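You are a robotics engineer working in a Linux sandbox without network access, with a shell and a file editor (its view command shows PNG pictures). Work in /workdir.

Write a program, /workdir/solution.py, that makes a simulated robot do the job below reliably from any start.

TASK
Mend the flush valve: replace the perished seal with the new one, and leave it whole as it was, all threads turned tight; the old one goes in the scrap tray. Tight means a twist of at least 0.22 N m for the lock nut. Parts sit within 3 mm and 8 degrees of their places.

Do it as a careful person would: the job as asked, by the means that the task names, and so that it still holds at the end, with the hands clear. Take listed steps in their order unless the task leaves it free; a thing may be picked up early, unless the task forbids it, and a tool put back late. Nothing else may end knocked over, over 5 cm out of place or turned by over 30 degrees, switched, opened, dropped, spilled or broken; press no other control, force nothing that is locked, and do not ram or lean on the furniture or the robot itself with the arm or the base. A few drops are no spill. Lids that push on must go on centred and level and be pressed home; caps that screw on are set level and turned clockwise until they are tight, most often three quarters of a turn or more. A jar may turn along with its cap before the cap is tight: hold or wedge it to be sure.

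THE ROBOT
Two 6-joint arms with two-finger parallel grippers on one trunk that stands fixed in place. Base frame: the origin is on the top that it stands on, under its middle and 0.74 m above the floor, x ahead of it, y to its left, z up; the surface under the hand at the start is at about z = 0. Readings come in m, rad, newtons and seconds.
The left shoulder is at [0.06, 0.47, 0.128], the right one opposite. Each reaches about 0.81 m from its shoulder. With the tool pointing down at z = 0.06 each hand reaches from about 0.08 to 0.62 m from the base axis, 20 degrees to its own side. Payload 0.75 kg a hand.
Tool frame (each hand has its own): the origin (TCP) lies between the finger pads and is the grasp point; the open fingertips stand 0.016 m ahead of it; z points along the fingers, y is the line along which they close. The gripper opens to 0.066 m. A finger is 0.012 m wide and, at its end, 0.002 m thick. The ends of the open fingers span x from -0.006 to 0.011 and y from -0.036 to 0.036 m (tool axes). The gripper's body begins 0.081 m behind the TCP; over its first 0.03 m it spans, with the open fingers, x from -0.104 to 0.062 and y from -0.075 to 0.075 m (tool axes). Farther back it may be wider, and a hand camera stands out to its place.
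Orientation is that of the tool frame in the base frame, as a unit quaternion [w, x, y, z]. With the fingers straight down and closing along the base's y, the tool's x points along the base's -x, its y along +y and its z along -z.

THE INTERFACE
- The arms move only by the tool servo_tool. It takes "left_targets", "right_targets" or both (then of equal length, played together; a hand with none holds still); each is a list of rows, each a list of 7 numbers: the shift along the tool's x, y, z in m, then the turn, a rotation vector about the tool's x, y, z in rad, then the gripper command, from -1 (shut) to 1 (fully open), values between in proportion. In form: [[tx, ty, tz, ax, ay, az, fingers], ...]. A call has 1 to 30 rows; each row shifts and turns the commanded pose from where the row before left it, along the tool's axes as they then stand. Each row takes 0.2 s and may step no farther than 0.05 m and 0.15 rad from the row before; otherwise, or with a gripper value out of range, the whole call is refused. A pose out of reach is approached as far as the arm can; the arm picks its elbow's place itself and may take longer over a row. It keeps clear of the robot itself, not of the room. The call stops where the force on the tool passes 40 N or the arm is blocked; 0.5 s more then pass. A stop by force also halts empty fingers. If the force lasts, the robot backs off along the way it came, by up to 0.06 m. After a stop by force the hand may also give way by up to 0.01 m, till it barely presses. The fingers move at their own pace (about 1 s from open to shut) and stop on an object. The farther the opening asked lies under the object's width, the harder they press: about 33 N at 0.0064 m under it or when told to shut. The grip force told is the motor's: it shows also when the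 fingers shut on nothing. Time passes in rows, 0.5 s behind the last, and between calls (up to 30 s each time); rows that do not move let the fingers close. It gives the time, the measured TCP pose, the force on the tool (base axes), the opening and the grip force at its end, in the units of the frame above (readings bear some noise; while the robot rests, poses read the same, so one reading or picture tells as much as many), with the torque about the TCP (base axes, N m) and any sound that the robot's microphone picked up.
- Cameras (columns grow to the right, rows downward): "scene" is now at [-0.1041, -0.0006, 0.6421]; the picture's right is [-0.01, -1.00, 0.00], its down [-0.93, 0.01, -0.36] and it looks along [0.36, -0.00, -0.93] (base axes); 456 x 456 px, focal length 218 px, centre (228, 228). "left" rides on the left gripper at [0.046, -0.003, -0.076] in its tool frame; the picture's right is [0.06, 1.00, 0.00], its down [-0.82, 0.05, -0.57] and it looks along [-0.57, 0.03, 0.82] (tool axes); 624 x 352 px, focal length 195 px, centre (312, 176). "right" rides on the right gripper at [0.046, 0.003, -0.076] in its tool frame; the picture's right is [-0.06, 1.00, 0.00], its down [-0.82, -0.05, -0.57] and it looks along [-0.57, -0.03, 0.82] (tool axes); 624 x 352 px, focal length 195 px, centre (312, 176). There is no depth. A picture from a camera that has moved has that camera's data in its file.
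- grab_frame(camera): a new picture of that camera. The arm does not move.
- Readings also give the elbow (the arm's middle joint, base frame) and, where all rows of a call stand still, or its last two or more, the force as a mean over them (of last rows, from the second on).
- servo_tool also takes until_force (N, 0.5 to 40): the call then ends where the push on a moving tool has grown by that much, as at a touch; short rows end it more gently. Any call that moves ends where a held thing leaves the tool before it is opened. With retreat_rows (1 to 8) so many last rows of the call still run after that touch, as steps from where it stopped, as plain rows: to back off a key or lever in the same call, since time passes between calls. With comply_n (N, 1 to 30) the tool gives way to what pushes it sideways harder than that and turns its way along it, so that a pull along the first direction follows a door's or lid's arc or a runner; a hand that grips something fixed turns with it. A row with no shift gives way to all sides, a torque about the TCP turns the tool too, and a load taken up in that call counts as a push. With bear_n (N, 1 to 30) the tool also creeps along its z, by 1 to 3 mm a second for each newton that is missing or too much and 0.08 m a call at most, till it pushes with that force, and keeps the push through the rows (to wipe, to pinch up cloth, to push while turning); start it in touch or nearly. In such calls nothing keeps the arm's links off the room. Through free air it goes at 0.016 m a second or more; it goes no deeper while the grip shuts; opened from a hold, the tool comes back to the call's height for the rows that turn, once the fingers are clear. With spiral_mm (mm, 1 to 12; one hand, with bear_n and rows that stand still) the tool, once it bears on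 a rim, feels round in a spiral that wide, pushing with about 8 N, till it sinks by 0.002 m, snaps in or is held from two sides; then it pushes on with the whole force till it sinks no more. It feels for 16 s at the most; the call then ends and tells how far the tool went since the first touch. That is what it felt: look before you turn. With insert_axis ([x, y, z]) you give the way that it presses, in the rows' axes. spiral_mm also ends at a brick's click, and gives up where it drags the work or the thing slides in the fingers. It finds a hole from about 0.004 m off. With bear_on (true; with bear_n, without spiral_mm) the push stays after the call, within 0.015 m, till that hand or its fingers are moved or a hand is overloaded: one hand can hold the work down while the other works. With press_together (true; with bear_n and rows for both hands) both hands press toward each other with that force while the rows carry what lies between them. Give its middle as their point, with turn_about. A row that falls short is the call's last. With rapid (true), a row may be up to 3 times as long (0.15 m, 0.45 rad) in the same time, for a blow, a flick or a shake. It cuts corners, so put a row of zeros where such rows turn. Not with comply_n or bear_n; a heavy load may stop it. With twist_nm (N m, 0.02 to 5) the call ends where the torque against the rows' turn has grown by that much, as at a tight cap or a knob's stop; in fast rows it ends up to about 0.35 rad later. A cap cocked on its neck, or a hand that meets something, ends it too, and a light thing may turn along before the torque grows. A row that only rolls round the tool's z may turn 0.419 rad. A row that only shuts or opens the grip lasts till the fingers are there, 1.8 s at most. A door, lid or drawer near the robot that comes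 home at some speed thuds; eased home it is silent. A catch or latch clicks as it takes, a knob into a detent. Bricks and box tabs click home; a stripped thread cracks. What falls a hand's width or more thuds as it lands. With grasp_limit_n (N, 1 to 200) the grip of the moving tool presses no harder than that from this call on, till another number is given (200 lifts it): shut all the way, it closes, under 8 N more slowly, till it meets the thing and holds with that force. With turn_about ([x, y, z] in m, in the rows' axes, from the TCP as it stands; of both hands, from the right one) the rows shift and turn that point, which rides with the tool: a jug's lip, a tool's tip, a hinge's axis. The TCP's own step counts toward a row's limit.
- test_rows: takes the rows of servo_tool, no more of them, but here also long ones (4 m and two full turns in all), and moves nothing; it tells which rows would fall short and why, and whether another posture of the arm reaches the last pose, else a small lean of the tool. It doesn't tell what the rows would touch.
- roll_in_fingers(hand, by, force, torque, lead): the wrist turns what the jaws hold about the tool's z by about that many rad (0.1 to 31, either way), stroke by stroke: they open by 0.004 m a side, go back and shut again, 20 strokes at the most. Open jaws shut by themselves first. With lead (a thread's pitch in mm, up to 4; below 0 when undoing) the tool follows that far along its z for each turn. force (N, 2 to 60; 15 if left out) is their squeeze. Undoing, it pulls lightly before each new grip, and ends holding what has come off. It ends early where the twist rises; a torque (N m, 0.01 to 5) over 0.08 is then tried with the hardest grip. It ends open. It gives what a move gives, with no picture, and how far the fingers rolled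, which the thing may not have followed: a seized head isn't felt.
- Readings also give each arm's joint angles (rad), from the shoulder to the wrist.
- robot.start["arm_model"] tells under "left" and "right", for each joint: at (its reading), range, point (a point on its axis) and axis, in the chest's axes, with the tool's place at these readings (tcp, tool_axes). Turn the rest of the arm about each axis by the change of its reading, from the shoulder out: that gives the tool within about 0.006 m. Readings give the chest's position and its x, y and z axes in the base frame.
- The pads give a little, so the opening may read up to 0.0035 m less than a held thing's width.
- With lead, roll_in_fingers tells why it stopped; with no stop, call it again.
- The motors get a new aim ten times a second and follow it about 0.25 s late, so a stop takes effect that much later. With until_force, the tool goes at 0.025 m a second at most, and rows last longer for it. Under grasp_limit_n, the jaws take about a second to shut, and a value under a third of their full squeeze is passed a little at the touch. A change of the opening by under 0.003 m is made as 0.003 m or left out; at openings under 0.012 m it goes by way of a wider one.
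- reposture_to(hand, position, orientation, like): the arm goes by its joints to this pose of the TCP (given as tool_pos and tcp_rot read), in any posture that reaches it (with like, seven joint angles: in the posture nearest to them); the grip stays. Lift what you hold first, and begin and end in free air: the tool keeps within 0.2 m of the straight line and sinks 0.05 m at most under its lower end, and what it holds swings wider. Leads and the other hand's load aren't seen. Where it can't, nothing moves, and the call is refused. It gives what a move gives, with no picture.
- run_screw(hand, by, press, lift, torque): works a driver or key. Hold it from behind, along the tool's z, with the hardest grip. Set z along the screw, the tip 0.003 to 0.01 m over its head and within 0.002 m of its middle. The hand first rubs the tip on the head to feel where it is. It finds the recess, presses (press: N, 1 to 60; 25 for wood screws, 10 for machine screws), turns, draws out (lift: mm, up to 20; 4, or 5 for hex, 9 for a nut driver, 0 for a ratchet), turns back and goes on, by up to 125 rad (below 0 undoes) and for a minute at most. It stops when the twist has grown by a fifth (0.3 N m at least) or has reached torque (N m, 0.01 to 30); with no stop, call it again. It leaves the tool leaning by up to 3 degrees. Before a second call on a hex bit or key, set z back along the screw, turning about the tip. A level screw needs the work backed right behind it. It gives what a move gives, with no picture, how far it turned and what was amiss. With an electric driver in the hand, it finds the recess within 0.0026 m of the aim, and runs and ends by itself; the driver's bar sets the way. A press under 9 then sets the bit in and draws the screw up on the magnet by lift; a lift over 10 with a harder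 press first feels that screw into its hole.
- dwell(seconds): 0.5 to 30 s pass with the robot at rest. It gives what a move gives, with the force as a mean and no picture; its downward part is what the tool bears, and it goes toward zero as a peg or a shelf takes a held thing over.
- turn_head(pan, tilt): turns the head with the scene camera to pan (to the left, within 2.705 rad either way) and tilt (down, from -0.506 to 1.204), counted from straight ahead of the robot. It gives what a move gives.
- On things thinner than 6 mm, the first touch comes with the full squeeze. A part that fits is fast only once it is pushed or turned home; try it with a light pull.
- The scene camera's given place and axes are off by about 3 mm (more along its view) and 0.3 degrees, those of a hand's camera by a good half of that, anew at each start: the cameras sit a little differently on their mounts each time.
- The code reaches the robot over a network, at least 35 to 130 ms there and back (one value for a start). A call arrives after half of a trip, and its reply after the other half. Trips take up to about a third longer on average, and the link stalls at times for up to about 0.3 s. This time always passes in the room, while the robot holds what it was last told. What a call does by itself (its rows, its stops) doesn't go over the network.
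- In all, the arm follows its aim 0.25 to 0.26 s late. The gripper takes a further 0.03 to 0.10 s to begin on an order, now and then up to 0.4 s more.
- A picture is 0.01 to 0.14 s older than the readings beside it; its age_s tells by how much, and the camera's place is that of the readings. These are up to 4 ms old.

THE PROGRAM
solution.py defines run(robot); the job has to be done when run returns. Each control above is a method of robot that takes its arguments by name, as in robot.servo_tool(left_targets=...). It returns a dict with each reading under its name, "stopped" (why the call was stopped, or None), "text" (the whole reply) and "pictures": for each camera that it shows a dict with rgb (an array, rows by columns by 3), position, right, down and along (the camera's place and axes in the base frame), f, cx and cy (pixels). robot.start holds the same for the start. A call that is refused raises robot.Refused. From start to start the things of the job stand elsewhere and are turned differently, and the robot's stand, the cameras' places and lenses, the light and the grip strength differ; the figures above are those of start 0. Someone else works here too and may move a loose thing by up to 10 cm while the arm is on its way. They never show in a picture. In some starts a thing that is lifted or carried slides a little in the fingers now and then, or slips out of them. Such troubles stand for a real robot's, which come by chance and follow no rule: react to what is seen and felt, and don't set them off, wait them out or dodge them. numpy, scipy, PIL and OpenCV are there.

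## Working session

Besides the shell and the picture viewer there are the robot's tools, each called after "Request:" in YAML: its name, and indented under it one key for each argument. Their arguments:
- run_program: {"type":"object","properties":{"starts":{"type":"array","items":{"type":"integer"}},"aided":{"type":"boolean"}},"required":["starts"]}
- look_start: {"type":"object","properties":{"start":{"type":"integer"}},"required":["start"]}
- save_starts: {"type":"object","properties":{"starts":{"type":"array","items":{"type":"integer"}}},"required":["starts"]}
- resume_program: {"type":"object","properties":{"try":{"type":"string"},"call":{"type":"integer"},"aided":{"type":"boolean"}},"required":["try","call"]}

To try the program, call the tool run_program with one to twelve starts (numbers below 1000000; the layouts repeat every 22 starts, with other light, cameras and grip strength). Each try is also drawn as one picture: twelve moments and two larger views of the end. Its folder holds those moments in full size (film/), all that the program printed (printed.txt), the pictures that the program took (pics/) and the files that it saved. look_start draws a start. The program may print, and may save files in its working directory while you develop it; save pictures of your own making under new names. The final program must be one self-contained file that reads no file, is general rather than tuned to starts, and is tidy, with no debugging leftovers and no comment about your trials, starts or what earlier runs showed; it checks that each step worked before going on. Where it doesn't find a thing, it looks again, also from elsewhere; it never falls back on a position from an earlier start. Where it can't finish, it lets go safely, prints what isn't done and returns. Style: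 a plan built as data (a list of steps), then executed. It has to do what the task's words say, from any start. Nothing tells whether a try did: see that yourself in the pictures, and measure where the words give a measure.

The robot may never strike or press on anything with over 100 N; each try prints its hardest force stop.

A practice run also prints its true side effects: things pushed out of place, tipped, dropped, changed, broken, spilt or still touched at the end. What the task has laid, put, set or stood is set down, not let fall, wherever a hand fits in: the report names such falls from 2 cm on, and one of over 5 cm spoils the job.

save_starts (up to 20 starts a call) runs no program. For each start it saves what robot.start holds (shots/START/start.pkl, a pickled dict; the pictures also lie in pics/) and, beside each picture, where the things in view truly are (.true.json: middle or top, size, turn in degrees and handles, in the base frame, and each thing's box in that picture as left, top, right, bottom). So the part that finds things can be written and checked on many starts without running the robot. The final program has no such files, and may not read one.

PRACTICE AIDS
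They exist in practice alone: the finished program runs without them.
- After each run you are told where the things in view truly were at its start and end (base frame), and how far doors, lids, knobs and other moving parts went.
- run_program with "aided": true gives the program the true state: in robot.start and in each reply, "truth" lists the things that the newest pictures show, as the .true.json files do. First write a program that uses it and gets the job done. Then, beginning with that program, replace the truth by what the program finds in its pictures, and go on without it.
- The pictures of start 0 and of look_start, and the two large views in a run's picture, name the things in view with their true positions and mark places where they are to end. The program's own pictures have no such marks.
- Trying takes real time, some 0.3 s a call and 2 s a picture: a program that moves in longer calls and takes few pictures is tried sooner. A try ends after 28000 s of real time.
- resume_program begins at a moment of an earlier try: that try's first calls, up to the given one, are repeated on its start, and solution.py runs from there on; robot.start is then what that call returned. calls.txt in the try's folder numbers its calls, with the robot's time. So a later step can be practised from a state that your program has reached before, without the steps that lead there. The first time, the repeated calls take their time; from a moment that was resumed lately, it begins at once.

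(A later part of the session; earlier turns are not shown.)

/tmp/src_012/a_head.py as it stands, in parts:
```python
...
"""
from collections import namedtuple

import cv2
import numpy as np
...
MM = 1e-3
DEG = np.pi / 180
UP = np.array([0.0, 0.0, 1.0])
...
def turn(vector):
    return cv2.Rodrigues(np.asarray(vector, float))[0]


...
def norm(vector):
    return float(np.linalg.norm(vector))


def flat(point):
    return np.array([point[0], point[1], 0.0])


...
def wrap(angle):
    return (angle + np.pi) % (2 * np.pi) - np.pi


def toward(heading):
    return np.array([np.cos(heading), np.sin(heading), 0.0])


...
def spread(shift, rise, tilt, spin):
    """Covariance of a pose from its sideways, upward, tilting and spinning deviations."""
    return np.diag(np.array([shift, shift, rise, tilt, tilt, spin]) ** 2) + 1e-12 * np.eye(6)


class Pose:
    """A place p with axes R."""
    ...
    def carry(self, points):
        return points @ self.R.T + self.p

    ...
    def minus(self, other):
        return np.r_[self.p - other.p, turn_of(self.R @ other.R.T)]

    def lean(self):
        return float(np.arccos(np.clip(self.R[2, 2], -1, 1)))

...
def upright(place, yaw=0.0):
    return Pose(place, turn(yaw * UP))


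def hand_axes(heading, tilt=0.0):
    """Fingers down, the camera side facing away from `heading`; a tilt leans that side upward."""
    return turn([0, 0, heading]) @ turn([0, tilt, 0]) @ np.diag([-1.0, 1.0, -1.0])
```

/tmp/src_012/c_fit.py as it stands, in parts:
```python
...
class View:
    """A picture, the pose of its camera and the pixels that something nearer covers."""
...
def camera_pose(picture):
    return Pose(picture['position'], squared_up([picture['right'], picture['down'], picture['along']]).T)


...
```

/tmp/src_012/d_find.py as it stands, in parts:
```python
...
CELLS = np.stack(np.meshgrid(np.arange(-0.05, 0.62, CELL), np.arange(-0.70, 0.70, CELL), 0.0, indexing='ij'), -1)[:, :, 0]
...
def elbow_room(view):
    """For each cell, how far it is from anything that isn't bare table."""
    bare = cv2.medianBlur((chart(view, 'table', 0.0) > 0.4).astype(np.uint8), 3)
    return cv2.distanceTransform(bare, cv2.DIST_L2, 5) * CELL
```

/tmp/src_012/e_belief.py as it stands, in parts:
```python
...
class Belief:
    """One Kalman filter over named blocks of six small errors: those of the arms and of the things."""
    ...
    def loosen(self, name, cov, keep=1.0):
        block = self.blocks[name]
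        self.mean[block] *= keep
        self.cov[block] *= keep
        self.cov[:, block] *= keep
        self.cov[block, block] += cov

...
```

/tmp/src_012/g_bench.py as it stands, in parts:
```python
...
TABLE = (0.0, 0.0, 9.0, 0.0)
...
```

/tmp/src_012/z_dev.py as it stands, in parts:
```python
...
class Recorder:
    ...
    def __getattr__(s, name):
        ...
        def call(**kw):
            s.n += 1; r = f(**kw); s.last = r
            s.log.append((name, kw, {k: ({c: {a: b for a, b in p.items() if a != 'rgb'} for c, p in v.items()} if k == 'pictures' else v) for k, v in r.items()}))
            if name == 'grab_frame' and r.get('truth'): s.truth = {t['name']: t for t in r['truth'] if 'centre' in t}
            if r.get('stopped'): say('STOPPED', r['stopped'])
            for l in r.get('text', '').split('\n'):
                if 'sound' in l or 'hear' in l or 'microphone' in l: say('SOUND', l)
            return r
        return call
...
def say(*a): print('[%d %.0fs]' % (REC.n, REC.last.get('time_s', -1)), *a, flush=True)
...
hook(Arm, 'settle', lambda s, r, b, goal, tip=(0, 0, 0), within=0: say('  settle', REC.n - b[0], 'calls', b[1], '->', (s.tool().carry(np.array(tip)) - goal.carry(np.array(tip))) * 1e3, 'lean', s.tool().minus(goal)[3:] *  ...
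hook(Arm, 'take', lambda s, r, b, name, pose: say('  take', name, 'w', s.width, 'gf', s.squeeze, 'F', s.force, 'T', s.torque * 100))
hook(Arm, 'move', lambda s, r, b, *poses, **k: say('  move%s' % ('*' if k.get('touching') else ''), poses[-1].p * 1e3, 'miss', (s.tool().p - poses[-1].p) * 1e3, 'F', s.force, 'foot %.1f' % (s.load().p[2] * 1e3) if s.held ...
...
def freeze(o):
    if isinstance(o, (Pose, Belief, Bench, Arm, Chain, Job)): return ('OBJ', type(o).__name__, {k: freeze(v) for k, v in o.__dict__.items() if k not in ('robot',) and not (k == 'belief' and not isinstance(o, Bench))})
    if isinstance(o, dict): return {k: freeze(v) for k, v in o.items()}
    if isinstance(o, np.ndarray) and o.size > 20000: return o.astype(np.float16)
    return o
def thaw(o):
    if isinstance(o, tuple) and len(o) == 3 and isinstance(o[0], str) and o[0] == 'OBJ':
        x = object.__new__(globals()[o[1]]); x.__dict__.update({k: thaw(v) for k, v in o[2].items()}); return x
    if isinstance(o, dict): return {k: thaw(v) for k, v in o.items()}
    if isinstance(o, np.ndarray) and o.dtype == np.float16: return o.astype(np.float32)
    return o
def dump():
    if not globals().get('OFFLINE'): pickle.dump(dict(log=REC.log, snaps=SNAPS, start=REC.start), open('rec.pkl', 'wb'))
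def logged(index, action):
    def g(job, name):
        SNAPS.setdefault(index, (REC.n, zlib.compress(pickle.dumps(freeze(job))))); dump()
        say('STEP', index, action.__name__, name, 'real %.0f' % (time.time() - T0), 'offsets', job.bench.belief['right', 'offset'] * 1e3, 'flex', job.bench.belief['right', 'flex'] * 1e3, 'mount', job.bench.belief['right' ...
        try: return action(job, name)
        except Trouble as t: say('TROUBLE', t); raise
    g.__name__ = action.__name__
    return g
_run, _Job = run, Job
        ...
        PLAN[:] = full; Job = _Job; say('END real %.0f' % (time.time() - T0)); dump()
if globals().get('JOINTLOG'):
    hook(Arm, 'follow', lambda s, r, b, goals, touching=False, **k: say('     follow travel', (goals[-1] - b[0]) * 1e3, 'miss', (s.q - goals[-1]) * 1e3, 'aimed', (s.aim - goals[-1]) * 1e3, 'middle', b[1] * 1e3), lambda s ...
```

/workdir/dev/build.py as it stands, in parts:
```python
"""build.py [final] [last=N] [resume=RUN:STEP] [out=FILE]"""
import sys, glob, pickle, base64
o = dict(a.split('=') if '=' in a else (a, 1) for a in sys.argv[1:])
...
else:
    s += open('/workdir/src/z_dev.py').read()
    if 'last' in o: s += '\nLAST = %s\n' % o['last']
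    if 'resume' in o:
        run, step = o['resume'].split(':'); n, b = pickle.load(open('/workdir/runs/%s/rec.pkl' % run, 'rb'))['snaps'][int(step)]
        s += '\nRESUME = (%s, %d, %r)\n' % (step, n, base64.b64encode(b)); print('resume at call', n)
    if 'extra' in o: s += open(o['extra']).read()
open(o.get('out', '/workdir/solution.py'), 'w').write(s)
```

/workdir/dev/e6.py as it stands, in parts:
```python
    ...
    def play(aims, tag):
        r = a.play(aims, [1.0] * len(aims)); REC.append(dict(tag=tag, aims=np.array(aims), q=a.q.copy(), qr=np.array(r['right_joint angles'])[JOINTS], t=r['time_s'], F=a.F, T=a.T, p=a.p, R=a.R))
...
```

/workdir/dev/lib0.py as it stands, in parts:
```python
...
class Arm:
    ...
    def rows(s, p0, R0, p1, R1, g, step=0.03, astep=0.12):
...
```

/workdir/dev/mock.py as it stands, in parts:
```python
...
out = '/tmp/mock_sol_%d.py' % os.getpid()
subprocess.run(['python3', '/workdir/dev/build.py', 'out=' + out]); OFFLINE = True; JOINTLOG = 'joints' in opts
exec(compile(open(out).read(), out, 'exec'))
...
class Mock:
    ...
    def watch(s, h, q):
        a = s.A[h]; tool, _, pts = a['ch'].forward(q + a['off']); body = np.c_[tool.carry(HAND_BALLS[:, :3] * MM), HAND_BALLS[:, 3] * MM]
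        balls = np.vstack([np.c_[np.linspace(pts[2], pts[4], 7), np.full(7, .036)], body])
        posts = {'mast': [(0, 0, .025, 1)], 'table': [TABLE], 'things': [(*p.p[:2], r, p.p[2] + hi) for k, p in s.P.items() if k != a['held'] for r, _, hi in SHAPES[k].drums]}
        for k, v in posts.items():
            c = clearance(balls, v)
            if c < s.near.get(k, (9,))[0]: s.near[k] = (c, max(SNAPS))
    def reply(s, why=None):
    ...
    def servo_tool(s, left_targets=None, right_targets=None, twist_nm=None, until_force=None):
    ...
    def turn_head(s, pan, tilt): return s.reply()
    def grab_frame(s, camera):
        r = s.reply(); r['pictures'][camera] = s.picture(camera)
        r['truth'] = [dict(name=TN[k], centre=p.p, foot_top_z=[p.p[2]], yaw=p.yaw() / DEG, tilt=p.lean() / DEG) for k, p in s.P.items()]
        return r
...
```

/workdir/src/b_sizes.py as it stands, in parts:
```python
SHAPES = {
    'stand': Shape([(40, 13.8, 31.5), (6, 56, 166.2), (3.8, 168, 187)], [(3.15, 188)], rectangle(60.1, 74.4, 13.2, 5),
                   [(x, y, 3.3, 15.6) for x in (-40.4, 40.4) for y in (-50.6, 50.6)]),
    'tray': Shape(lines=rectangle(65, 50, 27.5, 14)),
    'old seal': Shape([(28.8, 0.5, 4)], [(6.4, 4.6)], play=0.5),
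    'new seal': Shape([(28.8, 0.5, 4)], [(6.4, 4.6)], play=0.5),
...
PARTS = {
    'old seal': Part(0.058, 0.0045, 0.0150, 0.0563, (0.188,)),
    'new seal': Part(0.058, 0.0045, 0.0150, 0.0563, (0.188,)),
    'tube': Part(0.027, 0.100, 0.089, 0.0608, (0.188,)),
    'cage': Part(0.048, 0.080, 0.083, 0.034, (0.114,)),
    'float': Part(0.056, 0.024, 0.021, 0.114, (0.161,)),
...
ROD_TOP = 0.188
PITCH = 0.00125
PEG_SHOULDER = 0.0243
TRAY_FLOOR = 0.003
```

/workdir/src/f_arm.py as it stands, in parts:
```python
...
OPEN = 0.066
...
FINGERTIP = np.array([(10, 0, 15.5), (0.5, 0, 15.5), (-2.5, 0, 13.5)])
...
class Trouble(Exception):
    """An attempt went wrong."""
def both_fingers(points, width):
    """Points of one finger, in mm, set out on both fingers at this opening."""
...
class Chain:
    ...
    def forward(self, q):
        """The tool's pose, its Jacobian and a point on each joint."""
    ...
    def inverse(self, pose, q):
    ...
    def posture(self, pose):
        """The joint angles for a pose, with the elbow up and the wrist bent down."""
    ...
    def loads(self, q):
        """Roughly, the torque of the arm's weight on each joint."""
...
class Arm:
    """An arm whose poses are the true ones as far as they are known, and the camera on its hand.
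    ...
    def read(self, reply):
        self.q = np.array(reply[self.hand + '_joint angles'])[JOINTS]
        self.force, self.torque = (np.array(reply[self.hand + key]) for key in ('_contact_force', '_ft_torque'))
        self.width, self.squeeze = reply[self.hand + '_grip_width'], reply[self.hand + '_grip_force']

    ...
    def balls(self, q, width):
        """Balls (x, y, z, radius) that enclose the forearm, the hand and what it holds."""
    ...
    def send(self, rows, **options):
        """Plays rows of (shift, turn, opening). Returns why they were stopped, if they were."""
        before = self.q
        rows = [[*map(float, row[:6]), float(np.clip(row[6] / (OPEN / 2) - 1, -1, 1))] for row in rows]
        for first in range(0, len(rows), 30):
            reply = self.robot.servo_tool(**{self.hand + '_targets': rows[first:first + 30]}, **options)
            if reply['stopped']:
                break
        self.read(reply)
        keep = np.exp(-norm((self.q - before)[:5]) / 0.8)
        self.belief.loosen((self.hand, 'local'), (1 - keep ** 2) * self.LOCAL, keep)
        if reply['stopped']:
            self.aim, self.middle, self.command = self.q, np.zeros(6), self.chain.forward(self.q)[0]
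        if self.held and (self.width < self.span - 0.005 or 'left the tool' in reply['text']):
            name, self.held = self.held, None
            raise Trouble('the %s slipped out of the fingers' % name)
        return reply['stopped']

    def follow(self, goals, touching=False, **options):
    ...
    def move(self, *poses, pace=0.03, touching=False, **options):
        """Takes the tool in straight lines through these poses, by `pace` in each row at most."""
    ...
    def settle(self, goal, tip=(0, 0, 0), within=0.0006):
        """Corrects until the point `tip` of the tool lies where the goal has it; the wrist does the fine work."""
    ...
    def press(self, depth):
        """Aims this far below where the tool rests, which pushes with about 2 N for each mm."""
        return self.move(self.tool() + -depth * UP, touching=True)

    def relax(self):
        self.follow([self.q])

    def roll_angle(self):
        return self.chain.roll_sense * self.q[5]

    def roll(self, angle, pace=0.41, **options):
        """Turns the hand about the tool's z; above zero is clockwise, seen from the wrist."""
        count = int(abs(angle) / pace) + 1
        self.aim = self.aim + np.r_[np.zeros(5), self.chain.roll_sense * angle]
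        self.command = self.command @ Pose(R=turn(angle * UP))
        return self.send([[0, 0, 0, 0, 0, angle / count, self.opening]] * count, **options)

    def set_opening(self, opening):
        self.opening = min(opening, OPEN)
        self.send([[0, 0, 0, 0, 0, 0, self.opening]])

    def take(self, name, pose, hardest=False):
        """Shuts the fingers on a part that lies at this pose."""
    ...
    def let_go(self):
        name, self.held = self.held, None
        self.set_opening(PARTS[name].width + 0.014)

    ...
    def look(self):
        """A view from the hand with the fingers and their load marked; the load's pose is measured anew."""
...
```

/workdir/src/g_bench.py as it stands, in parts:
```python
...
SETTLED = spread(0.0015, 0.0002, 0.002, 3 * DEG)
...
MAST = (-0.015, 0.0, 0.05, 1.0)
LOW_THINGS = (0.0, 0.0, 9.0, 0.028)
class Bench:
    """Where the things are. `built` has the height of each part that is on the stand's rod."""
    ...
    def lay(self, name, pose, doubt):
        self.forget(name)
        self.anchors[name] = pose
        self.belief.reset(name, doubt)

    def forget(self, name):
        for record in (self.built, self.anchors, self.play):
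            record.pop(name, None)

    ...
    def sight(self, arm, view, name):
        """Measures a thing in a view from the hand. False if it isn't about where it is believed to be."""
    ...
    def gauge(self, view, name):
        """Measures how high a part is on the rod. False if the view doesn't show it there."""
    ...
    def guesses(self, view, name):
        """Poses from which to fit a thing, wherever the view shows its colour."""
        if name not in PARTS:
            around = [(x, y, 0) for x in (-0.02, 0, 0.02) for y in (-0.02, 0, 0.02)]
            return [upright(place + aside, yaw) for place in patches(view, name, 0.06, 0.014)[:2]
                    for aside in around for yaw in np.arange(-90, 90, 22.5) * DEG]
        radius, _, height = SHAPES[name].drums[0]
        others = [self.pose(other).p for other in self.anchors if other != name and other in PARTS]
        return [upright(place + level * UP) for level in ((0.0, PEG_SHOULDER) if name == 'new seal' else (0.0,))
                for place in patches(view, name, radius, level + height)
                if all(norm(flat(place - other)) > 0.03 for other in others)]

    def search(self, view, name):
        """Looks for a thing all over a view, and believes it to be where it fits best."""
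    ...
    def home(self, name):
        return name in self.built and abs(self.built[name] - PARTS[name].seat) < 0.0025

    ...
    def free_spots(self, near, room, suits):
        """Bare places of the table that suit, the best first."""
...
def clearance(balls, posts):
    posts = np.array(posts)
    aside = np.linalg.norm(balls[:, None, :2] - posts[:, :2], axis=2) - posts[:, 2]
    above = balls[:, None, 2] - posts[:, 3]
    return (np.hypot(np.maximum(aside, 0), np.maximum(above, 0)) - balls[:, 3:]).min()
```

```bash
cd /workdir; python3 - <<'EOF'
def sub(path, old, new, count=1):
    s = open(path).read(); assert old in s, (path, old); open(path, 'w').write(s.replace(old, new, count))
sub('src/g_bench.py', "            around = [(x, y, 0) for x in (-0.02, 0, 0.02) for y in (-0.02, 0, 0.02)]\n",
    "            steps = (-0.02, 0.0, 0.02) if name == 'stand' else (0.0,)\n            around = [(x, y, 0) for x in steps for y in steps]\n")
sub('src/f_arm.py', '''            reply = self.robot.servo_tool(**{self.hand + '_targets': rows[first:first + 30]}, **options)
''', '''            reply = self.robot.servo_tool(**{self.hand + '_targets': rows[first:first + 30]}, **options)
''')
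EOF
cat > src/h_job.py <<'EOF'


# ---------------------------------------------------------------- the job

SLANT = 42 * DEG        # at this tilt the hand's body passes the rod while the fingers carry a seal along it
SWING = 2.9             # how far the hand rolls to either side
FLAT = 30 * DEG         # from one flat of the nut to the next
TIGHT = 0.22            # N m
WRIST_FRICTION = 0.15   # N m of the torque reading, at the most
ABOVE_ROD = ROD_TOP + 0.022
PECKS = [np.zeros(3)] + [r * toward(2.4 * k) for r, count in ((0.0012, 5), (0.0022, 9)) for k in range(count)]


class Job:
    def __init__(self, robot):
        self.robot = robot
        belief = Belief()
        self.bench = Bench(belief)
        self.right, self.left = self.arms = Arm(robot, 'right', belief), Arm(robot, 'left', belief)

    # ---- getting about

    def travel(self, arm, goal):
        """Takes the hand to a pose on a low way that clears everything, leaving and arriving vertically."""
        start, last = arm.tool(), arm.chain.posture(goal)
        if norm(flat(goal.p - start.p)) < 0.012 and norm(goal.minus(start)[3:]) < 0.1:
            arm.move(goal)
            return
        posts = self.bench.posts() + [LOW_THINGS]
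        count = int(max(norm(flat(goal.p - start.p)) / 0.025, norm(last - arm.q) / 0.15)) + 1
        way, q = [], arm.q
        for share in np.linspace(0, 1, count + 1):
            place = flat(start.p + share * (goal.p - start.p)) + min(start.p[2], goal.p[2]) * UP
            pose = Pose(place, arm.chain.forward(arm.q + share * (last - arm.q))[0].R)
            q = arm.chain.inverse(pose, q)
            while clearance(arm.balls(q, arm.width), posts) < 0.018:
                pose = pose + 0.005 * UP
                q = arm.chain.inverse(pose, q)
            way.append(pose)
        floor = np.array([pose.p[2] for pose in way])
        floor[[0, -1]] = np.maximum(floor[[0, -1]], (start.p[2], goal.p[2]))
        apart = abs(np.arange(count + 1)[:, None] - np.arange(count + 1))
        heights = (floor - 0.04 * np.maximum(apart - 1, 0)).max(1)
        way = [Pose(flat(pose.p) + z * UP, pose.R) for pose, z in zip(way, heights)]
        way[0], way[-1] = Pose(way[0].p, start.R), Pose(way[-1].p, goal.R)
        if arm.move(*way, goal, pace=0.03 if arm.held else 0.04):
            raise Trouble('the %s hand met something on its way' % arm.hand)

    def withdraw(self, arm):
        place = arm.chain.points[0] * (1, 0.9, 0) + (0.24, 0, 0.32)
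        if norm(arm.tool().p - place) > 0.12:
            self.travel(arm, Pose(place, hand_axes(arm.chain.radial(place))))

    def rise(self, arm, height):
        tool = arm.tool()
        if tool.p[2] < height - 0.005:
            arm.move(Pose(flat(tool.p) + height * UP, tool.R))

    def stance(self, arm, pose_for, heading, without, turns=range(-180, 180, 15), ample=0.03):
        """The heading near this one at which the arm has most room for a pose, and that room."""
        posts, best = self.bench.posts(without) + [MAST], (-np.inf, None, None)
        for extra in sorted(np.array(turns) * DEG, key=abs):
            if ample - 0.006 * abs(extra) <= best[0]:
                break
            pose = pose_for(heading + extra)
            try:
                q = arm.chain.posture(pose)
                arm.chain.posture(pose + 0.06 * UP)
            except Trouble:
                continue
            room = clearance(arm.balls(q, OPEN), posts)
            merit = min(room, ample) - 0.006 * abs(extra)
            if merit > best[0]:
                best = merit, heading + extra, room
        if best[1] is None:
            raise Trouble('the %s hand cannot get there' % arm.hand)
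        return best[1:]

    # ---- finding

    def scene(self):
        picture = self.robot.grab_frame(camera='scene')['pictures']['scene']
        return View(picture, camera_pose(picture))

    def seek(self, name):
        """Searches the table from the head, with the arms out of the way, and then from the hands."""
        for arm in self.arms:
            self.withdraw(arm)
        for pan in (0.0, -0.6, 0.6):
            self.robot.turn_head(pan=pan, tilt=1.2)
            found = self.bench.search(self.scene(), name)
            if found:
                break
        self.robot.turn_head(pan=0.0, tilt=1.2)
        for arm, places in ((self.right, [(0.3, -0.35), (0.15, -0.27), (0.26, -0.15)]), (self.left, [(0.28, 0.2)])):
            for x, y in places:
                if not found:
                    self.travel(arm, Pose((x, y, 0.26), hand_axes(arm.chain.radial(np.array([x, y, 0])), 0.3)))
                    found = self.bench.search(arm.look(), name)
            self.withdraw(arm)
        if not found:
            raise Trouble('the %s was not found' % name)

    def approach(self, arm, name, pose_for):
        """Takes the hand to a pose near a thing and sees it from there, wherever it has got to."""
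        for _ in range(6):
            if name not in self.bench.anchors:
                self.seek(name)
            self.travel(arm, pose_for())
            view = arm.look()
            if self.bench.sight(arm, view, name):
                if norm(pose_for().p - arm.tool().p) < 0.012:
                    return view
            elif not self.bench.search(view, name):
                self.seek(name)
        raise Trouble('the %s could not be made out' % name)

    def check(self, arm, name):
        view = arm.look()
        if not self.bench.sight(arm, view, name):
            raise Trouble('the %s is not where it was' % name)
        return view

    def look_down_rod(self):
        arm = self.right

        def pose_for():
            top = self.bench.pose('stand').carry((ROD_TOP + 0.045) * UP)
            heading, _ = self.stance(arm, lambda h: Pose(top, hand_axes(h)), arm.chain.radial(top), ['stand'])
            return Pose(top, hand_axes(heading))

        return self.approach(arm, 'stand', pose_for)

    # ---- picking and putting

    def grasp(self, name, heading, tilt):
        """The tool's pose for taking a part where it lies."""
        foot, axes, part = self.bench.pose(name).p, hand_axes(heading, tilt), PARTS[name]
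        if tilt:
            pinch = (0.003, 0, 0.008) if foot[2] > 0.01 else (0.0005, 0, 0.0125)
            return Pose(foot + part.height / 2 * UP - axes @ pinch, axes)
        return Pose(foot + part.grip * UP - axes[:, 0] * (0.005 if part.height < 0.01 else 0), axes)

    def reach_for(self, arm, name, tilt=0.0):
        """Brings the open fingers round a part."""
        on_rod = name in self.bench.built
        thing = 'stand' if on_rod else name
        beyond = 0.06 * (on_rod and not tilt)
        heading = None

        def hover():
            nonlocal heading
            heading = arm.chain.radial(self.bench.pose(name).p) - (np.pi / 2 if tilt else 0)
            heading, _ = self.stance(arm, lambda h: self.grasp(name, h, tilt) + beyond * toward(h), heading, [thing])
            grasp = self.grasp(name, heading, tilt)
            return grasp + max(0.045, (ROD_TOP + 0.042 - grasp.p[2]) * on_rod) * UP

        arm.opening = min(PARTS[name].width + 0.03, OPEN)
        self.approach(arm, thing, hover)
        for height in (0.15, 0.08, 0.02) if on_rod and tilt else (0.025,):
            arm.move(self.grasp(name, heading, tilt) + height * UP, pace=0.02)
            self.check(arm, thing)
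        if arm.move(self.grasp(name, heading, tilt), pace=0.012):
            raise Trouble('the fingers met something beside the %s' % name)
        if self.bench.pose(name).p[2] < 0.01 and PARTS[name].height < 0.01:
            arm.press(0.0015)
        else:
            self.check(arm, thing)
            arm.settle(self.grasp(name, heading, tilt), within=0.0008)

    def pick(self, arm, name, tilt=0.0):
        """Takes a part, unless the hand has it already, and lifts it clear of what it sat on."""
        bench = self.bench
        if arm.held != name:
            self.reach_for(arm, name, tilt)
            arm.take(name, bench.pose(name))
        bench.forget(name)
        start = arm.load().p
        if not self.on_rod(arm):
            if name == 'new seal' and abs(start[2] - PEG_SHOULDER) < 0.005:
                bench.fixtures.append((*start[:2], 0.03, 0.036))
            arm.move(arm.tool() + 0.03 * UP, pace=0.01)
            arm.look()
            return
        bench.belief.loosen('stand', SETTLED * 0.2)
        for stride in [0.02] + [0.04 if tilt else 0.2] * 7:
            height = min(arm.load().p[2] + stride, ABOVE_ROD)
            arm.move(self.over_rod(arm, height), pace=0.006 if tilt else 0.01)
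            if arm.load().p[2] < height - 0.006:
                arm.relax()
                raise Trouble('the %s sticks on the rod' % name)
            view = arm.look()
            if arm.load().p[2] > ABOVE_ROD - 0.008:
                return
            if tilt:
                bench.sight(arm, view, 'stand')
        raise Trouble('the %s does not come off the rod' % name)

    def on_rod(self, arm):
        foot = arm.load().p
        return norm(flat(foot - self.bench.pose('stand').p)) < 0.012 and foot[2] < ABOVE_ROD - 0.008

    def over_rod(self, arm, height, aside=0.0):
        """The tool's pose, turned as it is, that has the held part's foot on the rod's axis."""
        return arm.tool() + (self.bench.pose('stand').carry(height * UP) + aside - arm.load().p)

    def carrying(self, arm, foot, heading, tilt):
        """The tool's pose that has the held part upright with its foot here."""
        axes, grip = hand_axes(heading, tilt), arm.grip()
        axes = turn(np.cross(axes @ grip.R[:, 2], UP)) @ axes
        return Pose(foot - axes @ grip.p, axes)

    def put(self, arm, foot, heading, tilt=0.0):
        """Stands the held part on a level surface and sees that it stays there."""
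        name = arm.held
        self.travel(arm, self.carrying(arm, foot, heading, tilt) + 0.022 * UP)
        arm.look()
        goal = self.carrying(arm, foot, heading, tilt)
        lowest = goal.carry(both_fingers(FINGERTIP, arm.width) * MM)[:, 2].min()
        goal = goal + max(foot[2] - lowest, 0) * UP
        arm.move(goal + 0.004 * UP, pace=0.01)
        arm.move(goal + -0.0015 * UP, pace=0.003, touching=True)
        if arm.tool().p[2] > goal.p[2] + 0.005:
            self.bench.room[np.linalg.norm(CELLS - flat(foot), axis=2) < 0.04] = 0
            raise Trouble('something is in the way of the %s' % name)
        load = arm.load()
        self.bench.lay(name, upright(flat(load.p) + foot[2] * UP, load.yaw()), spread(0.003, 0.0003, 0.003, 0))
        arm.let_go()
        arm.move(arm.tool() + 0.035 * UP, pace=0.015)
        self.check(arm, name)

    def put_aside(self, arm, spots, tilt=0.0):
        for spot in spots:
            try:
                heading, room = self.stance(arm, lambda h: self.carrying(arm, spot, h, tilt),
                                            arm.chain.radial(spot) - (np.pi / 2 if tilt else 0), ())
            except Trouble:
                continue
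            if room > 0.015:
                return self.put(arm, spot, heading, tilt)
        raise Trouble('there is no room for the %s' % arm.held)

    # ---- working along the rod

    def thread_on(self, arm, tilt=0.0):
        """Slides the held part down the rod as far as it goes, feeling for the way in where it catches."""
        name, part = arm.held, PARTS[arm.held]

        def above(heading, aside):
            foot = self.bench.pose('stand').carry(ABOVE_ROD * UP)
            return self.carrying(arm, foot + aside * toward(heading), heading, tilt)

        heading = self.heading_at_rod(arm, tilt, lambda h: above(h, 0.06))
        self.approach(arm, 'stand', lambda: above(heading, 0.075 if tilt else 0.06 if name == 'cage' else 0.045))
        arm.move(above(heading, 0.0), pace=0.02)
        offset = np.r_[self.bench.play.get('tube', (0, 0)), 0] if name in ('cage', 'float') else np.zeros(3)
        for gate in part.gates:
            arm.move(self.over_rod(arm, gate + 0.005, offset), pace=0.01)
            arm.look()
            arm.settle(self.over_rod(arm, gate + 0.004, offset), arm.grip().p)
            self.peck(arm, gate, offset)
        while name != 'nut' and arm.load().p[2] > part.seat + 0.0025:
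            height = max(arm.load().p[2] - 0.035, part.seat - 0.002)
            arm.move(self.over_rod(arm, height, offset), pace=0.0045, touching=True, until_force=22)
            if arm.load().p[2] > height + 0.0045:
                arm.look()
                if arm.load().p[2] > max(height + 0.0045, part.seat + 0.0025):
                    self.peck(arm, arm.load().p[2], offset)
        self.bench.belief.loosen('stand', SETTLED * 0.2)

    def peck(self, arm, gate, offset):
        """Dips the held part at one spot after another till its foot gets below this height."""
        drift = np.zeros(3)
        for spot in PECKS:
            low = self.over_rod(arm, gate - 0.0075, offset + spot - drift)
            arm.move(low + 0.0105 * UP, low, pace=0.004, touching=True)
            if arm.load().p[2] < gate - 0.0033:
                return
            drift = (drift + flat(arm.tool().p - low.p)) / 2
        raise Trouble('the %s does not go down the rod' % arm.held)

    def heading_at_rod(self, arm, tilt, pose_for):
        """The heading for putting the held part on, which for a vertical hand turns it as it was on the stand."""
        stand = self.bench.pose('stand')
        if tilt:
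            foot = stand.carry(PARTS[arm.held].seat * UP)
            across = arm.chain.radial(stand.p) - np.pi / 2
            return self.stance(arm, lambda h: self.carrying(arm, foot, h, tilt), across, ['stand'])[0]
        restoring = stand.yaw() - (Pose(R=hand_axes(0.0)) @ arm.grip()).yaw()
        return self.stance(arm, pose_for, restoring, ['stand'], range(-180, 180, 60), ample=0.008)[0]

    # ---- turning the nut

    def grip_nut(self, roll, ahead=0.0):
        """Takes the nut anew with the hand rolled to this angle, `ahead` of the axis of rolling."""
        arm, bench = self.right, self.bench
        arm.let_go()
        arm.roll(roll - arm.roll_angle())
        if not bench.gauge(self.check(arm, 'stand'), 'nut'):
            raise Trouble('the nut is not on the rod')
        heading = arm.tool().yaw() + np.pi
        arm.settle(self.grasp('nut', heading, 0.0) + ahead * toward(heading), (0, 0, 0.011))
        arm.take('nut', bench.pose('nut'), hardest=True)

    def turn_nut(self, angle, **options):
        """Turns the held nut; above zero is down the thread. Returns why it was stopped, if it was."""
        arm = self.right
        before = arm.roll_angle()
        self.bench.belief.loosen('stand', SETTLED)
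        stopped = arm.roll(angle, **options)
        self.bench.built['nut'] -= (arm.roll_angle() - before) / (2 * np.pi) * PITCH
        return stopped

    def turns_lightly(self):
        self.turn_nut(-0.3)
        return abs(self.right.torque[2]) < WRIST_FRICTION + 0.08

    def break_free(self):
        """Short strokes, each from a fresh grip, till the nut turns lightly and the stand stays."""
        arm, bench, depth = self.right, self.bench, 0.0015
        for count in range(10):
            self.grip_nut(SWING - 0.3 * count, ahead=0.002)
            yaw = bench.pose('stand').yaw()
            arm.press(depth)
            light = self.turns_lightly() and self.turns_lightly()
            self.check(arm, 'stand')
            turned = wrap(bench.pose('stand').yaw() - yaw)
            if turned > 0.12:
                self.turn_nut(turned, pace=0.06)
                depth = min(depth + 0.004, 0.012)
            arm.relax()
            if light and turned <= 0.12:
                return
        raise Trouble('the nut does not come loose')

    def comes_off(self):
        arm = self.right
        for _ in range(2):
            height = arm.tool().p[2]
            arm.press(-0.003)
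            if arm.tool().p[2] < height + 0.0012 or arm.force[2] < -9.5:
                arm.relax()
                return False
        return True

    # ---- the actions of the plan

    def survey(self, name):
        for arm in self.arms:
            self.withdraw(arm)
        view = self.scene()
        if self.bench.room is None:
            self.bench.room = elbow_room(view)
        if not self.bench.search(view, name):
            self.seek(name)

    def unscrew(self, name):
        arm, bench = self.right, self.bench
        if name not in bench.built:
            return
        self.reach_for(arm, name)
        self.break_free()
        for _ in range(14):
            self.grip_nut(SWING)
            self.turn_nut(-SWING - arm.roll_angle())
            if bench.built[name] > PARTS[name].seat + 0.006 and self.comes_off():
                return
        raise Trouble('the nut does not come off')

    def take_off(self, name):
        arm = self.right
        self.pick(arm, name)
        stand, shoulder = self.bench.pose('stand').p, flat(arm.chain.points[0])

        def suits(cells):
            return ((abs(np.linalg.norm(cells - shoulder, axis=2) - 0.31) < 0.11)
                    & (np.linalg.norm(cells - stand, axis=2) > 0.2) & (cells[..., 1] < stand[1] - 0.13))

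        self.put_aside(arm, self.bench.free_spots(stand, SHAPES[name].drums[0, 0] + 0.035, suits))

    def pass_over(self, name):
        """Lays a seal where both hands can reach it."""
        bench = self.bench
        shoulders = [flat(arm.chain.points[0]) for arm in self.arms]
        if name not in bench.built and not any(arm.held for arm in self.arms):
            self.seek(name)
        if self.left.held or name in bench.anchors and norm(bench.pose(name).p - shoulders[1]) < 0.56:
            return
        self.pick(self.right, name, SLANT)

        def suits(cells):
            right, left = (np.linalg.norm(cells - shoulder, axis=2) for shoulder in shoulders)
            return (right < 0.66) & (left < 0.555) & (room >= 0.06)

        room = elbow_room(self.scene())
        self.put_aside(self.right, bench.free_spots((0.3, 0.0), 0.06, suits), SLANT)

    def scrap(self, name):
        arm, bench = self.left, self.bench
        self.withdraw(self.right)
        self.pick(arm, name)

        def heading():
            tray = bench.pose('tray')
            radial = arm.chain.radial(tray.p)
            return radial + wrap(2 * (tray.yaw() + np.pi / 2 - radial)) / 2

        self.approach(arm, 'tray', lambda: self.carrying(arm, bench.pose('tray').p + 0.075 * UP, heading(), 0.0))
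        self.put(arm, flat(bench.pose('tray').p) + TRAY_FLOOR * UP, heading())
        self.withdraw(arm)

    def put_on(self, name):
        arm, bench = self.right, self.bench
        if bench.home(name) or name == 'nut' and name in bench.built:
            return
        tilt = SLANT if name == 'new seal' else 0.0
        self.pick(arm, name, tilt)
        self.thread_on(arm, tilt)
        bench.built[name] = arm.load().p[2]
        arm.let_go()
        arm.move(arm.tool() + 0.02 * UP, pace=0.01)
        if not bench.gauge(self.check(arm, 'stand'), name) or not (name == 'nut' or bench.home(name)):
            raise Trouble('the %s is not home' % name)
        if name != 'nut':
            bench.built[name] = PARTS[name].seat

    def screw_on(self, name):
        arm, bench = self.right, self.bench
        self.reach_for(arm, name)
        for _ in range(14):
            self.grip_nut(-SWING)
            arm.press(0.0025)
            free = min((bench.built[name] - PARTS[name].seat - 0.0008) / PITCH * 2 * np.pi, SWING - arm.roll_angle())
            stopped = free > 0.4 and self.turn_nut(free, twist_nm=0.2)
            if not stopped and SWING - arm.roll_angle() > 0.1:
                stopped = self.turn_nut(SWING - arm.roll_angle(), pace=0.1, twist_nm=0.15)
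            if stopped and bench.built[name] < PARTS[name].seat + 0.0015:
                return
        raise Trouble('the nut does not run down the thread')

    def tighten(self, name):
        """Turns the nut on in small steps, by its flats, well past the twist that counts as tight."""
        arm, needed = self.right, TIGHT + WRIST_FRICTION
        for depth in (0.002, 0.005, 0.009):
            self.grip_nut(arm.roll_angle() % FLAT, ahead=0.002)
            arm.press(depth)
            twists = [0.0, 0.0]
            while len(twists) < 14 and twists[-2] < needed + 0.1:
                self.turn_nut(0.02)
                twists = sorted(twists + [arm.torque[2]])
            arm.relax()
            if twists[-2] > needed and self.bench.home(name):
                arm.let_go()
                return
        raise Trouble('the nut does not get tight')

    def inspect(self, name):
        view = self.look_down_rod()
        if not self.bench.gauge(view, name) or not self.bench.home(name):
            raise Trouble('the %s is not home' % name)
        for arm in self.arms:
            self.withdraw(arm)

    # ---- when an attempt has failed

    def recover(self, name):
        """Frees the hands that hold nothing, and finds out whether the part has ended up on the rod."""
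        bench = self.bench
        if self.right.held == 'nut' and self.on_rod(self.right) and self.right.load().p[2] < ROD_TOP - 0.003:
            bench.built['nut'] = self.right.load().p[2]
            self.right.let_go()
        for arm in self.arms:
            if not arm.held:
                arm.set_opening(OPEN)
                self.rise(arm, 0.13)
        if name not in PARTS or name in bench.anchors or any(arm.held for arm in self.arms):
            return
        heights = [bench.built.get(name, PARTS[name].seat), PARTS[name].seat + 0.007 * (name == 'nut')]
        bench.forget(name)
        self.withdraw(self.left)
        view = self.look_down_rod()
        for height in heights:
            bench.built[name] = height
            if bench.gauge(view, name):
                return
        bench.forget(name)

    def give_up(self):
        """Sets down what the hands hold and takes them away."""
        for arm in self.arms:
            with suppress(Trouble):
                if arm.held:
                    tilt = SLANT * (arm.tool().lean() < np.pi - SLANT / 2)
                    self.pick(arm, arm.held, tilt)
                    near = self.bench.free_spots(arm.tool().p, 0.06, lambda cells: cells[..., 0] > 0.1)
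                    self.put_aside(arm, near, tilt)
            with suppress(Trouble):
                arm.let_go()
                self.withdraw(arm)


Step = namedtuple('Step', 'aim thing actions')
PLAN = [
    *[Step('find the ' + name, name, [Job.survey]) for name in ('stand', 'new seal', 'tray')],
    Step('unscrew the nut and take it off', 'nut', [Job.unscrew, Job.take_off]),
    *[Step('take off the ' + name, name, [Job.take_off]) for name in ('head', 'float', 'cage', 'tube')],
    Step('put the old seal in the scrap tray', 'old seal', [Job.pass_over, Job.scrap]),
    *[Step('put on the ' + name, name, [Job.put_on]) for name in ('new seal', 'tube', 'cage', 'float', 'head')],
    Step('screw the nut on tight', 'nut', [Job.put_on, Job.screw_on, Job.tighten, Job.inspect]),
]
ATTEMPTS = 6


def carry_out(job, step):
    """Tries a step till it has worked. Every action skips what it finds done already."""
    for attempt in range(ATTEMPTS):
        try:
            if attempt:
                job.recover(step.thing)
            for action in step.actions:
                action(job, step.thing)
            return True
        except Trouble as trouble:
            print('While trying to %s: %s.' % (step.aim, trouble))
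    return False


def run(robot):
    job = Job(robot)
    for index, step in enumerate(PLAN):
        if not carry_out(job, step):
            job.give_up()
            print('Not done:', '; '.join(left.aim for left in PLAN[index:]) + '.')
            return
    print('The valve has its new seal and its nut is tight; the old seal is in the scrap tray.')
EOF
python3 - <<'EOF'
def sub(path, old, new, count=1):
    s = open(path).read(); assert old in s, (path, old); open(path, 'w').write(s.replace(old, new, count))
sub('src/a_head.py', 'from collections import namedtuple\n', 'from collections import namedtuple\nfrom contextlib import suppress\n')
sub('src/a_head.py', 'np.diag([-1.0, 1.0, -1.0])\n\n', 'np.diag([-1.0, 1.0, -1.0])\n')
sub('src/f_arm.py', '''        name, self.held = self.held, None
        self.set_opening(PARTS[name].width + 0.014)
''', '''        name, self.held = self.held, None
        if name:
            self.set_opening(PARTS[name].width + 0.014)
''')
s = open('src/z_dev.py').read()
a, b = s.index('def logged('), s.index("if globals().get('JOINTLOG')")
s = s[:a] + '''_carry_out, _run, _Job = carry_out, run, Job
def carry_out(job, step):
    index = FULL.index(step)
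    SNAPS.setdefault(index, (REC.n, zlib.compress(pickle.dumps(freeze(job))))); dump()
    say('STEP', index, step.aim, 'real %.0f' % (time.time() - T0), 'offsets', job.bench.belief['right', 'offset'] * 1e3)
    if globals().get('BEFORE'): BEFORE(job, index)
    return _carry_out(job, step)
_recover = Job.recover
def _rec(job, name):
    key = 100 + len([k for k in SNAPS if k >= 100]); SNAPS[key] = (REC.n, zlib.compress(pickle.dumps(freeze(job)))); dump()
    say('RECOVER', name, 'snapshot', key); return _recover(job, name)
Job.recover = _rec
FULL = list(PLAN)
def run(robot):
    global REC, T0, Job
    T0 = time.time(); resume = globals().get('RESUME'); first = 0
    REC = Recorder(robot, resume[1] if resume else 0)
    if resume:
        first = resume[0]; job = thaw(pickle.loads(zlib.decompress(base64.b64decode(resume[2])))); job.robot = REC; job.arms = job.right, job.left
        for a in job.arms: a.robot, a.belief = REC, job.bench.belief
        Job = lambda r: job
    PLAN[:] = FULL[first:globals().get('LAST', 99)]
    try:
        if resume and resume[3]:
            try: job.recover(PLAN[0].thing)
            except Trouble as t: say('TROUBLE', t)
        _run(REC)
    except Exception: print(traceback.format_exc())
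    finally:
        PLAN[:] = FULL; Job = _Job; say('END real %.0f' % (time.time() - T0)); dump()
''' + s[b:]
s = s.replace("if k not in ('robot',)", "if k not in ('robot', 'arms')")
s = s.replace("lambda s, r, b, name, pose: say('  take'", "lambda s, r, b, name, pose, hardest=0: say('  take'")
s = s.replace("            if r.get('stopped'): say('STOPPED', r['stopped'])\n", "            if r.get('stopped'): say('STOPPED', r['stopped'])\n            for h in ('left', 'right'):\n                if name == 'servo_tool' and h + '_targets' in kw and r[h + '_grip_force'] < 15 and .033 * (kw[h + '_targets'][-1][6] + 1) < r[h + '_grip_width'] - .006: say('EASED', h, r[h + '_grip_width'], r[h + '_grip_force'])\n")
open('src/z_dev.py', 'w').write(s)
s = open('dev/build.py').read()
a, b = s.index("        run, step ="), s.index("    if 'extra'")
s = s[:a] + '''        run, step, *key = o['resume'].split(':'); n, b = pickle.load(open('/workdir/runs/%s/rec.pkl' % run, 'rb'))['snaps'][int((key or [step])[0])]
        s += '\\nRESUME = (%s, %d, %r, %r)\\n' % (step, n, base64.b64encode(b), bool(key)); print('resume at call', n)
''' + s[b:]
open('dev/build.py', 'w').write(s.replace('[resume=RUN:STEP]', '[resume=RUN:STEP[:RECOVERY SNAPSHOT]]'))
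sub('dev/mock.py', "'table': [TABLE]", "'table': [(0, 0, 9, 0)]")
sub('dev/mock.py', "max(SNAPS))", "max(k for k in SNAPS if k < 100))")
EOF
export OMP_NUM_THREADS=1 OPENBLAS_NUM_THREADS=1; time python3 dev/mock.py 0 > /tmp/m0.txt; grep -E "STEP|While|MOCK|RESULT|Error|Not done|File" /tmp/m0.txt | cut -c1-200
```

```text
[0 0s] STEP 0 find the stand real 0 offsets [ 0.  0. 10.  0.  0.  0.]
[2 2s] STEP 1 find the new seal real 9 offsets [ 0.  0. 10.  0.  0.  0.]
[3 2s] STEP 2 find the tray real 9 offsets [ 0.  0. 10.  0.  0.  0.]
[4 2s] STEP 3 unscrew the nut and take it off real 10 offsets [ 0.  0. 10.  0.  0.  0.]
[74 97s] STEP 4 take off the head real 12 offsets [  4.3   0.7   6.  -37.2  -6.6   2.4]
[93 116s] STEP 5 take off the float real 13 offsets [  4.3   0.5   5.5 -36.7  -6.7   2.4]
[111 136s] STEP 6 take off the cage real 14 offsets [  4.6   0.2   4.9 -37.6  -7.1  -0.3]
[130 159s] STEP 7 take off the tube real 16 offsets [  4.9   1.3   2.7 -37.8  -6.7  -5.1]
[149 180s] STEP 8 put the old seal in the scrap tray real 17 offsets [  4.9   1.3   3.  -37.8  -6.9  -6.2]
[199 238s] STEP 9 put on the new seal real 19 offsets [  7.4   2.2   2.2 -37.8  -5.9   7.1]
[222 266s] STEP 10 put on the tube real 20 offsets [  7.4   2.    2.3 -37.8  -5.6   6.2]
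[245 294s] STEP 11 put on the cage real 21 offsets [  7.5   2.5   1.7 -37.5  -6.1   6.3]
While trying to put on the cage: the cage does not go down the rod.
[296 357s] STEP 12 put on the float real 22 offsets [  7.5   2.8   1.6 -37.6  -6.3   6.7]
[319 383s] STEP 13 put on the head real 23 offsets [  7.6   2.6   1.8 -37.7  -6.3   6.6]
[339 403s] STEP 14 screw the nut on tight real 24 offsets [  7.6   2.3   1.8 -37.7  -6.4   6.7]
RESULT 0 hard 18 t 528 mast 20@3 table 21@8 things 11@11 cage yaw 0 old seal [-0.7  0.8  3. ]
real	0m28.444s
user	0m25.936s
sys	0m0.744s
```

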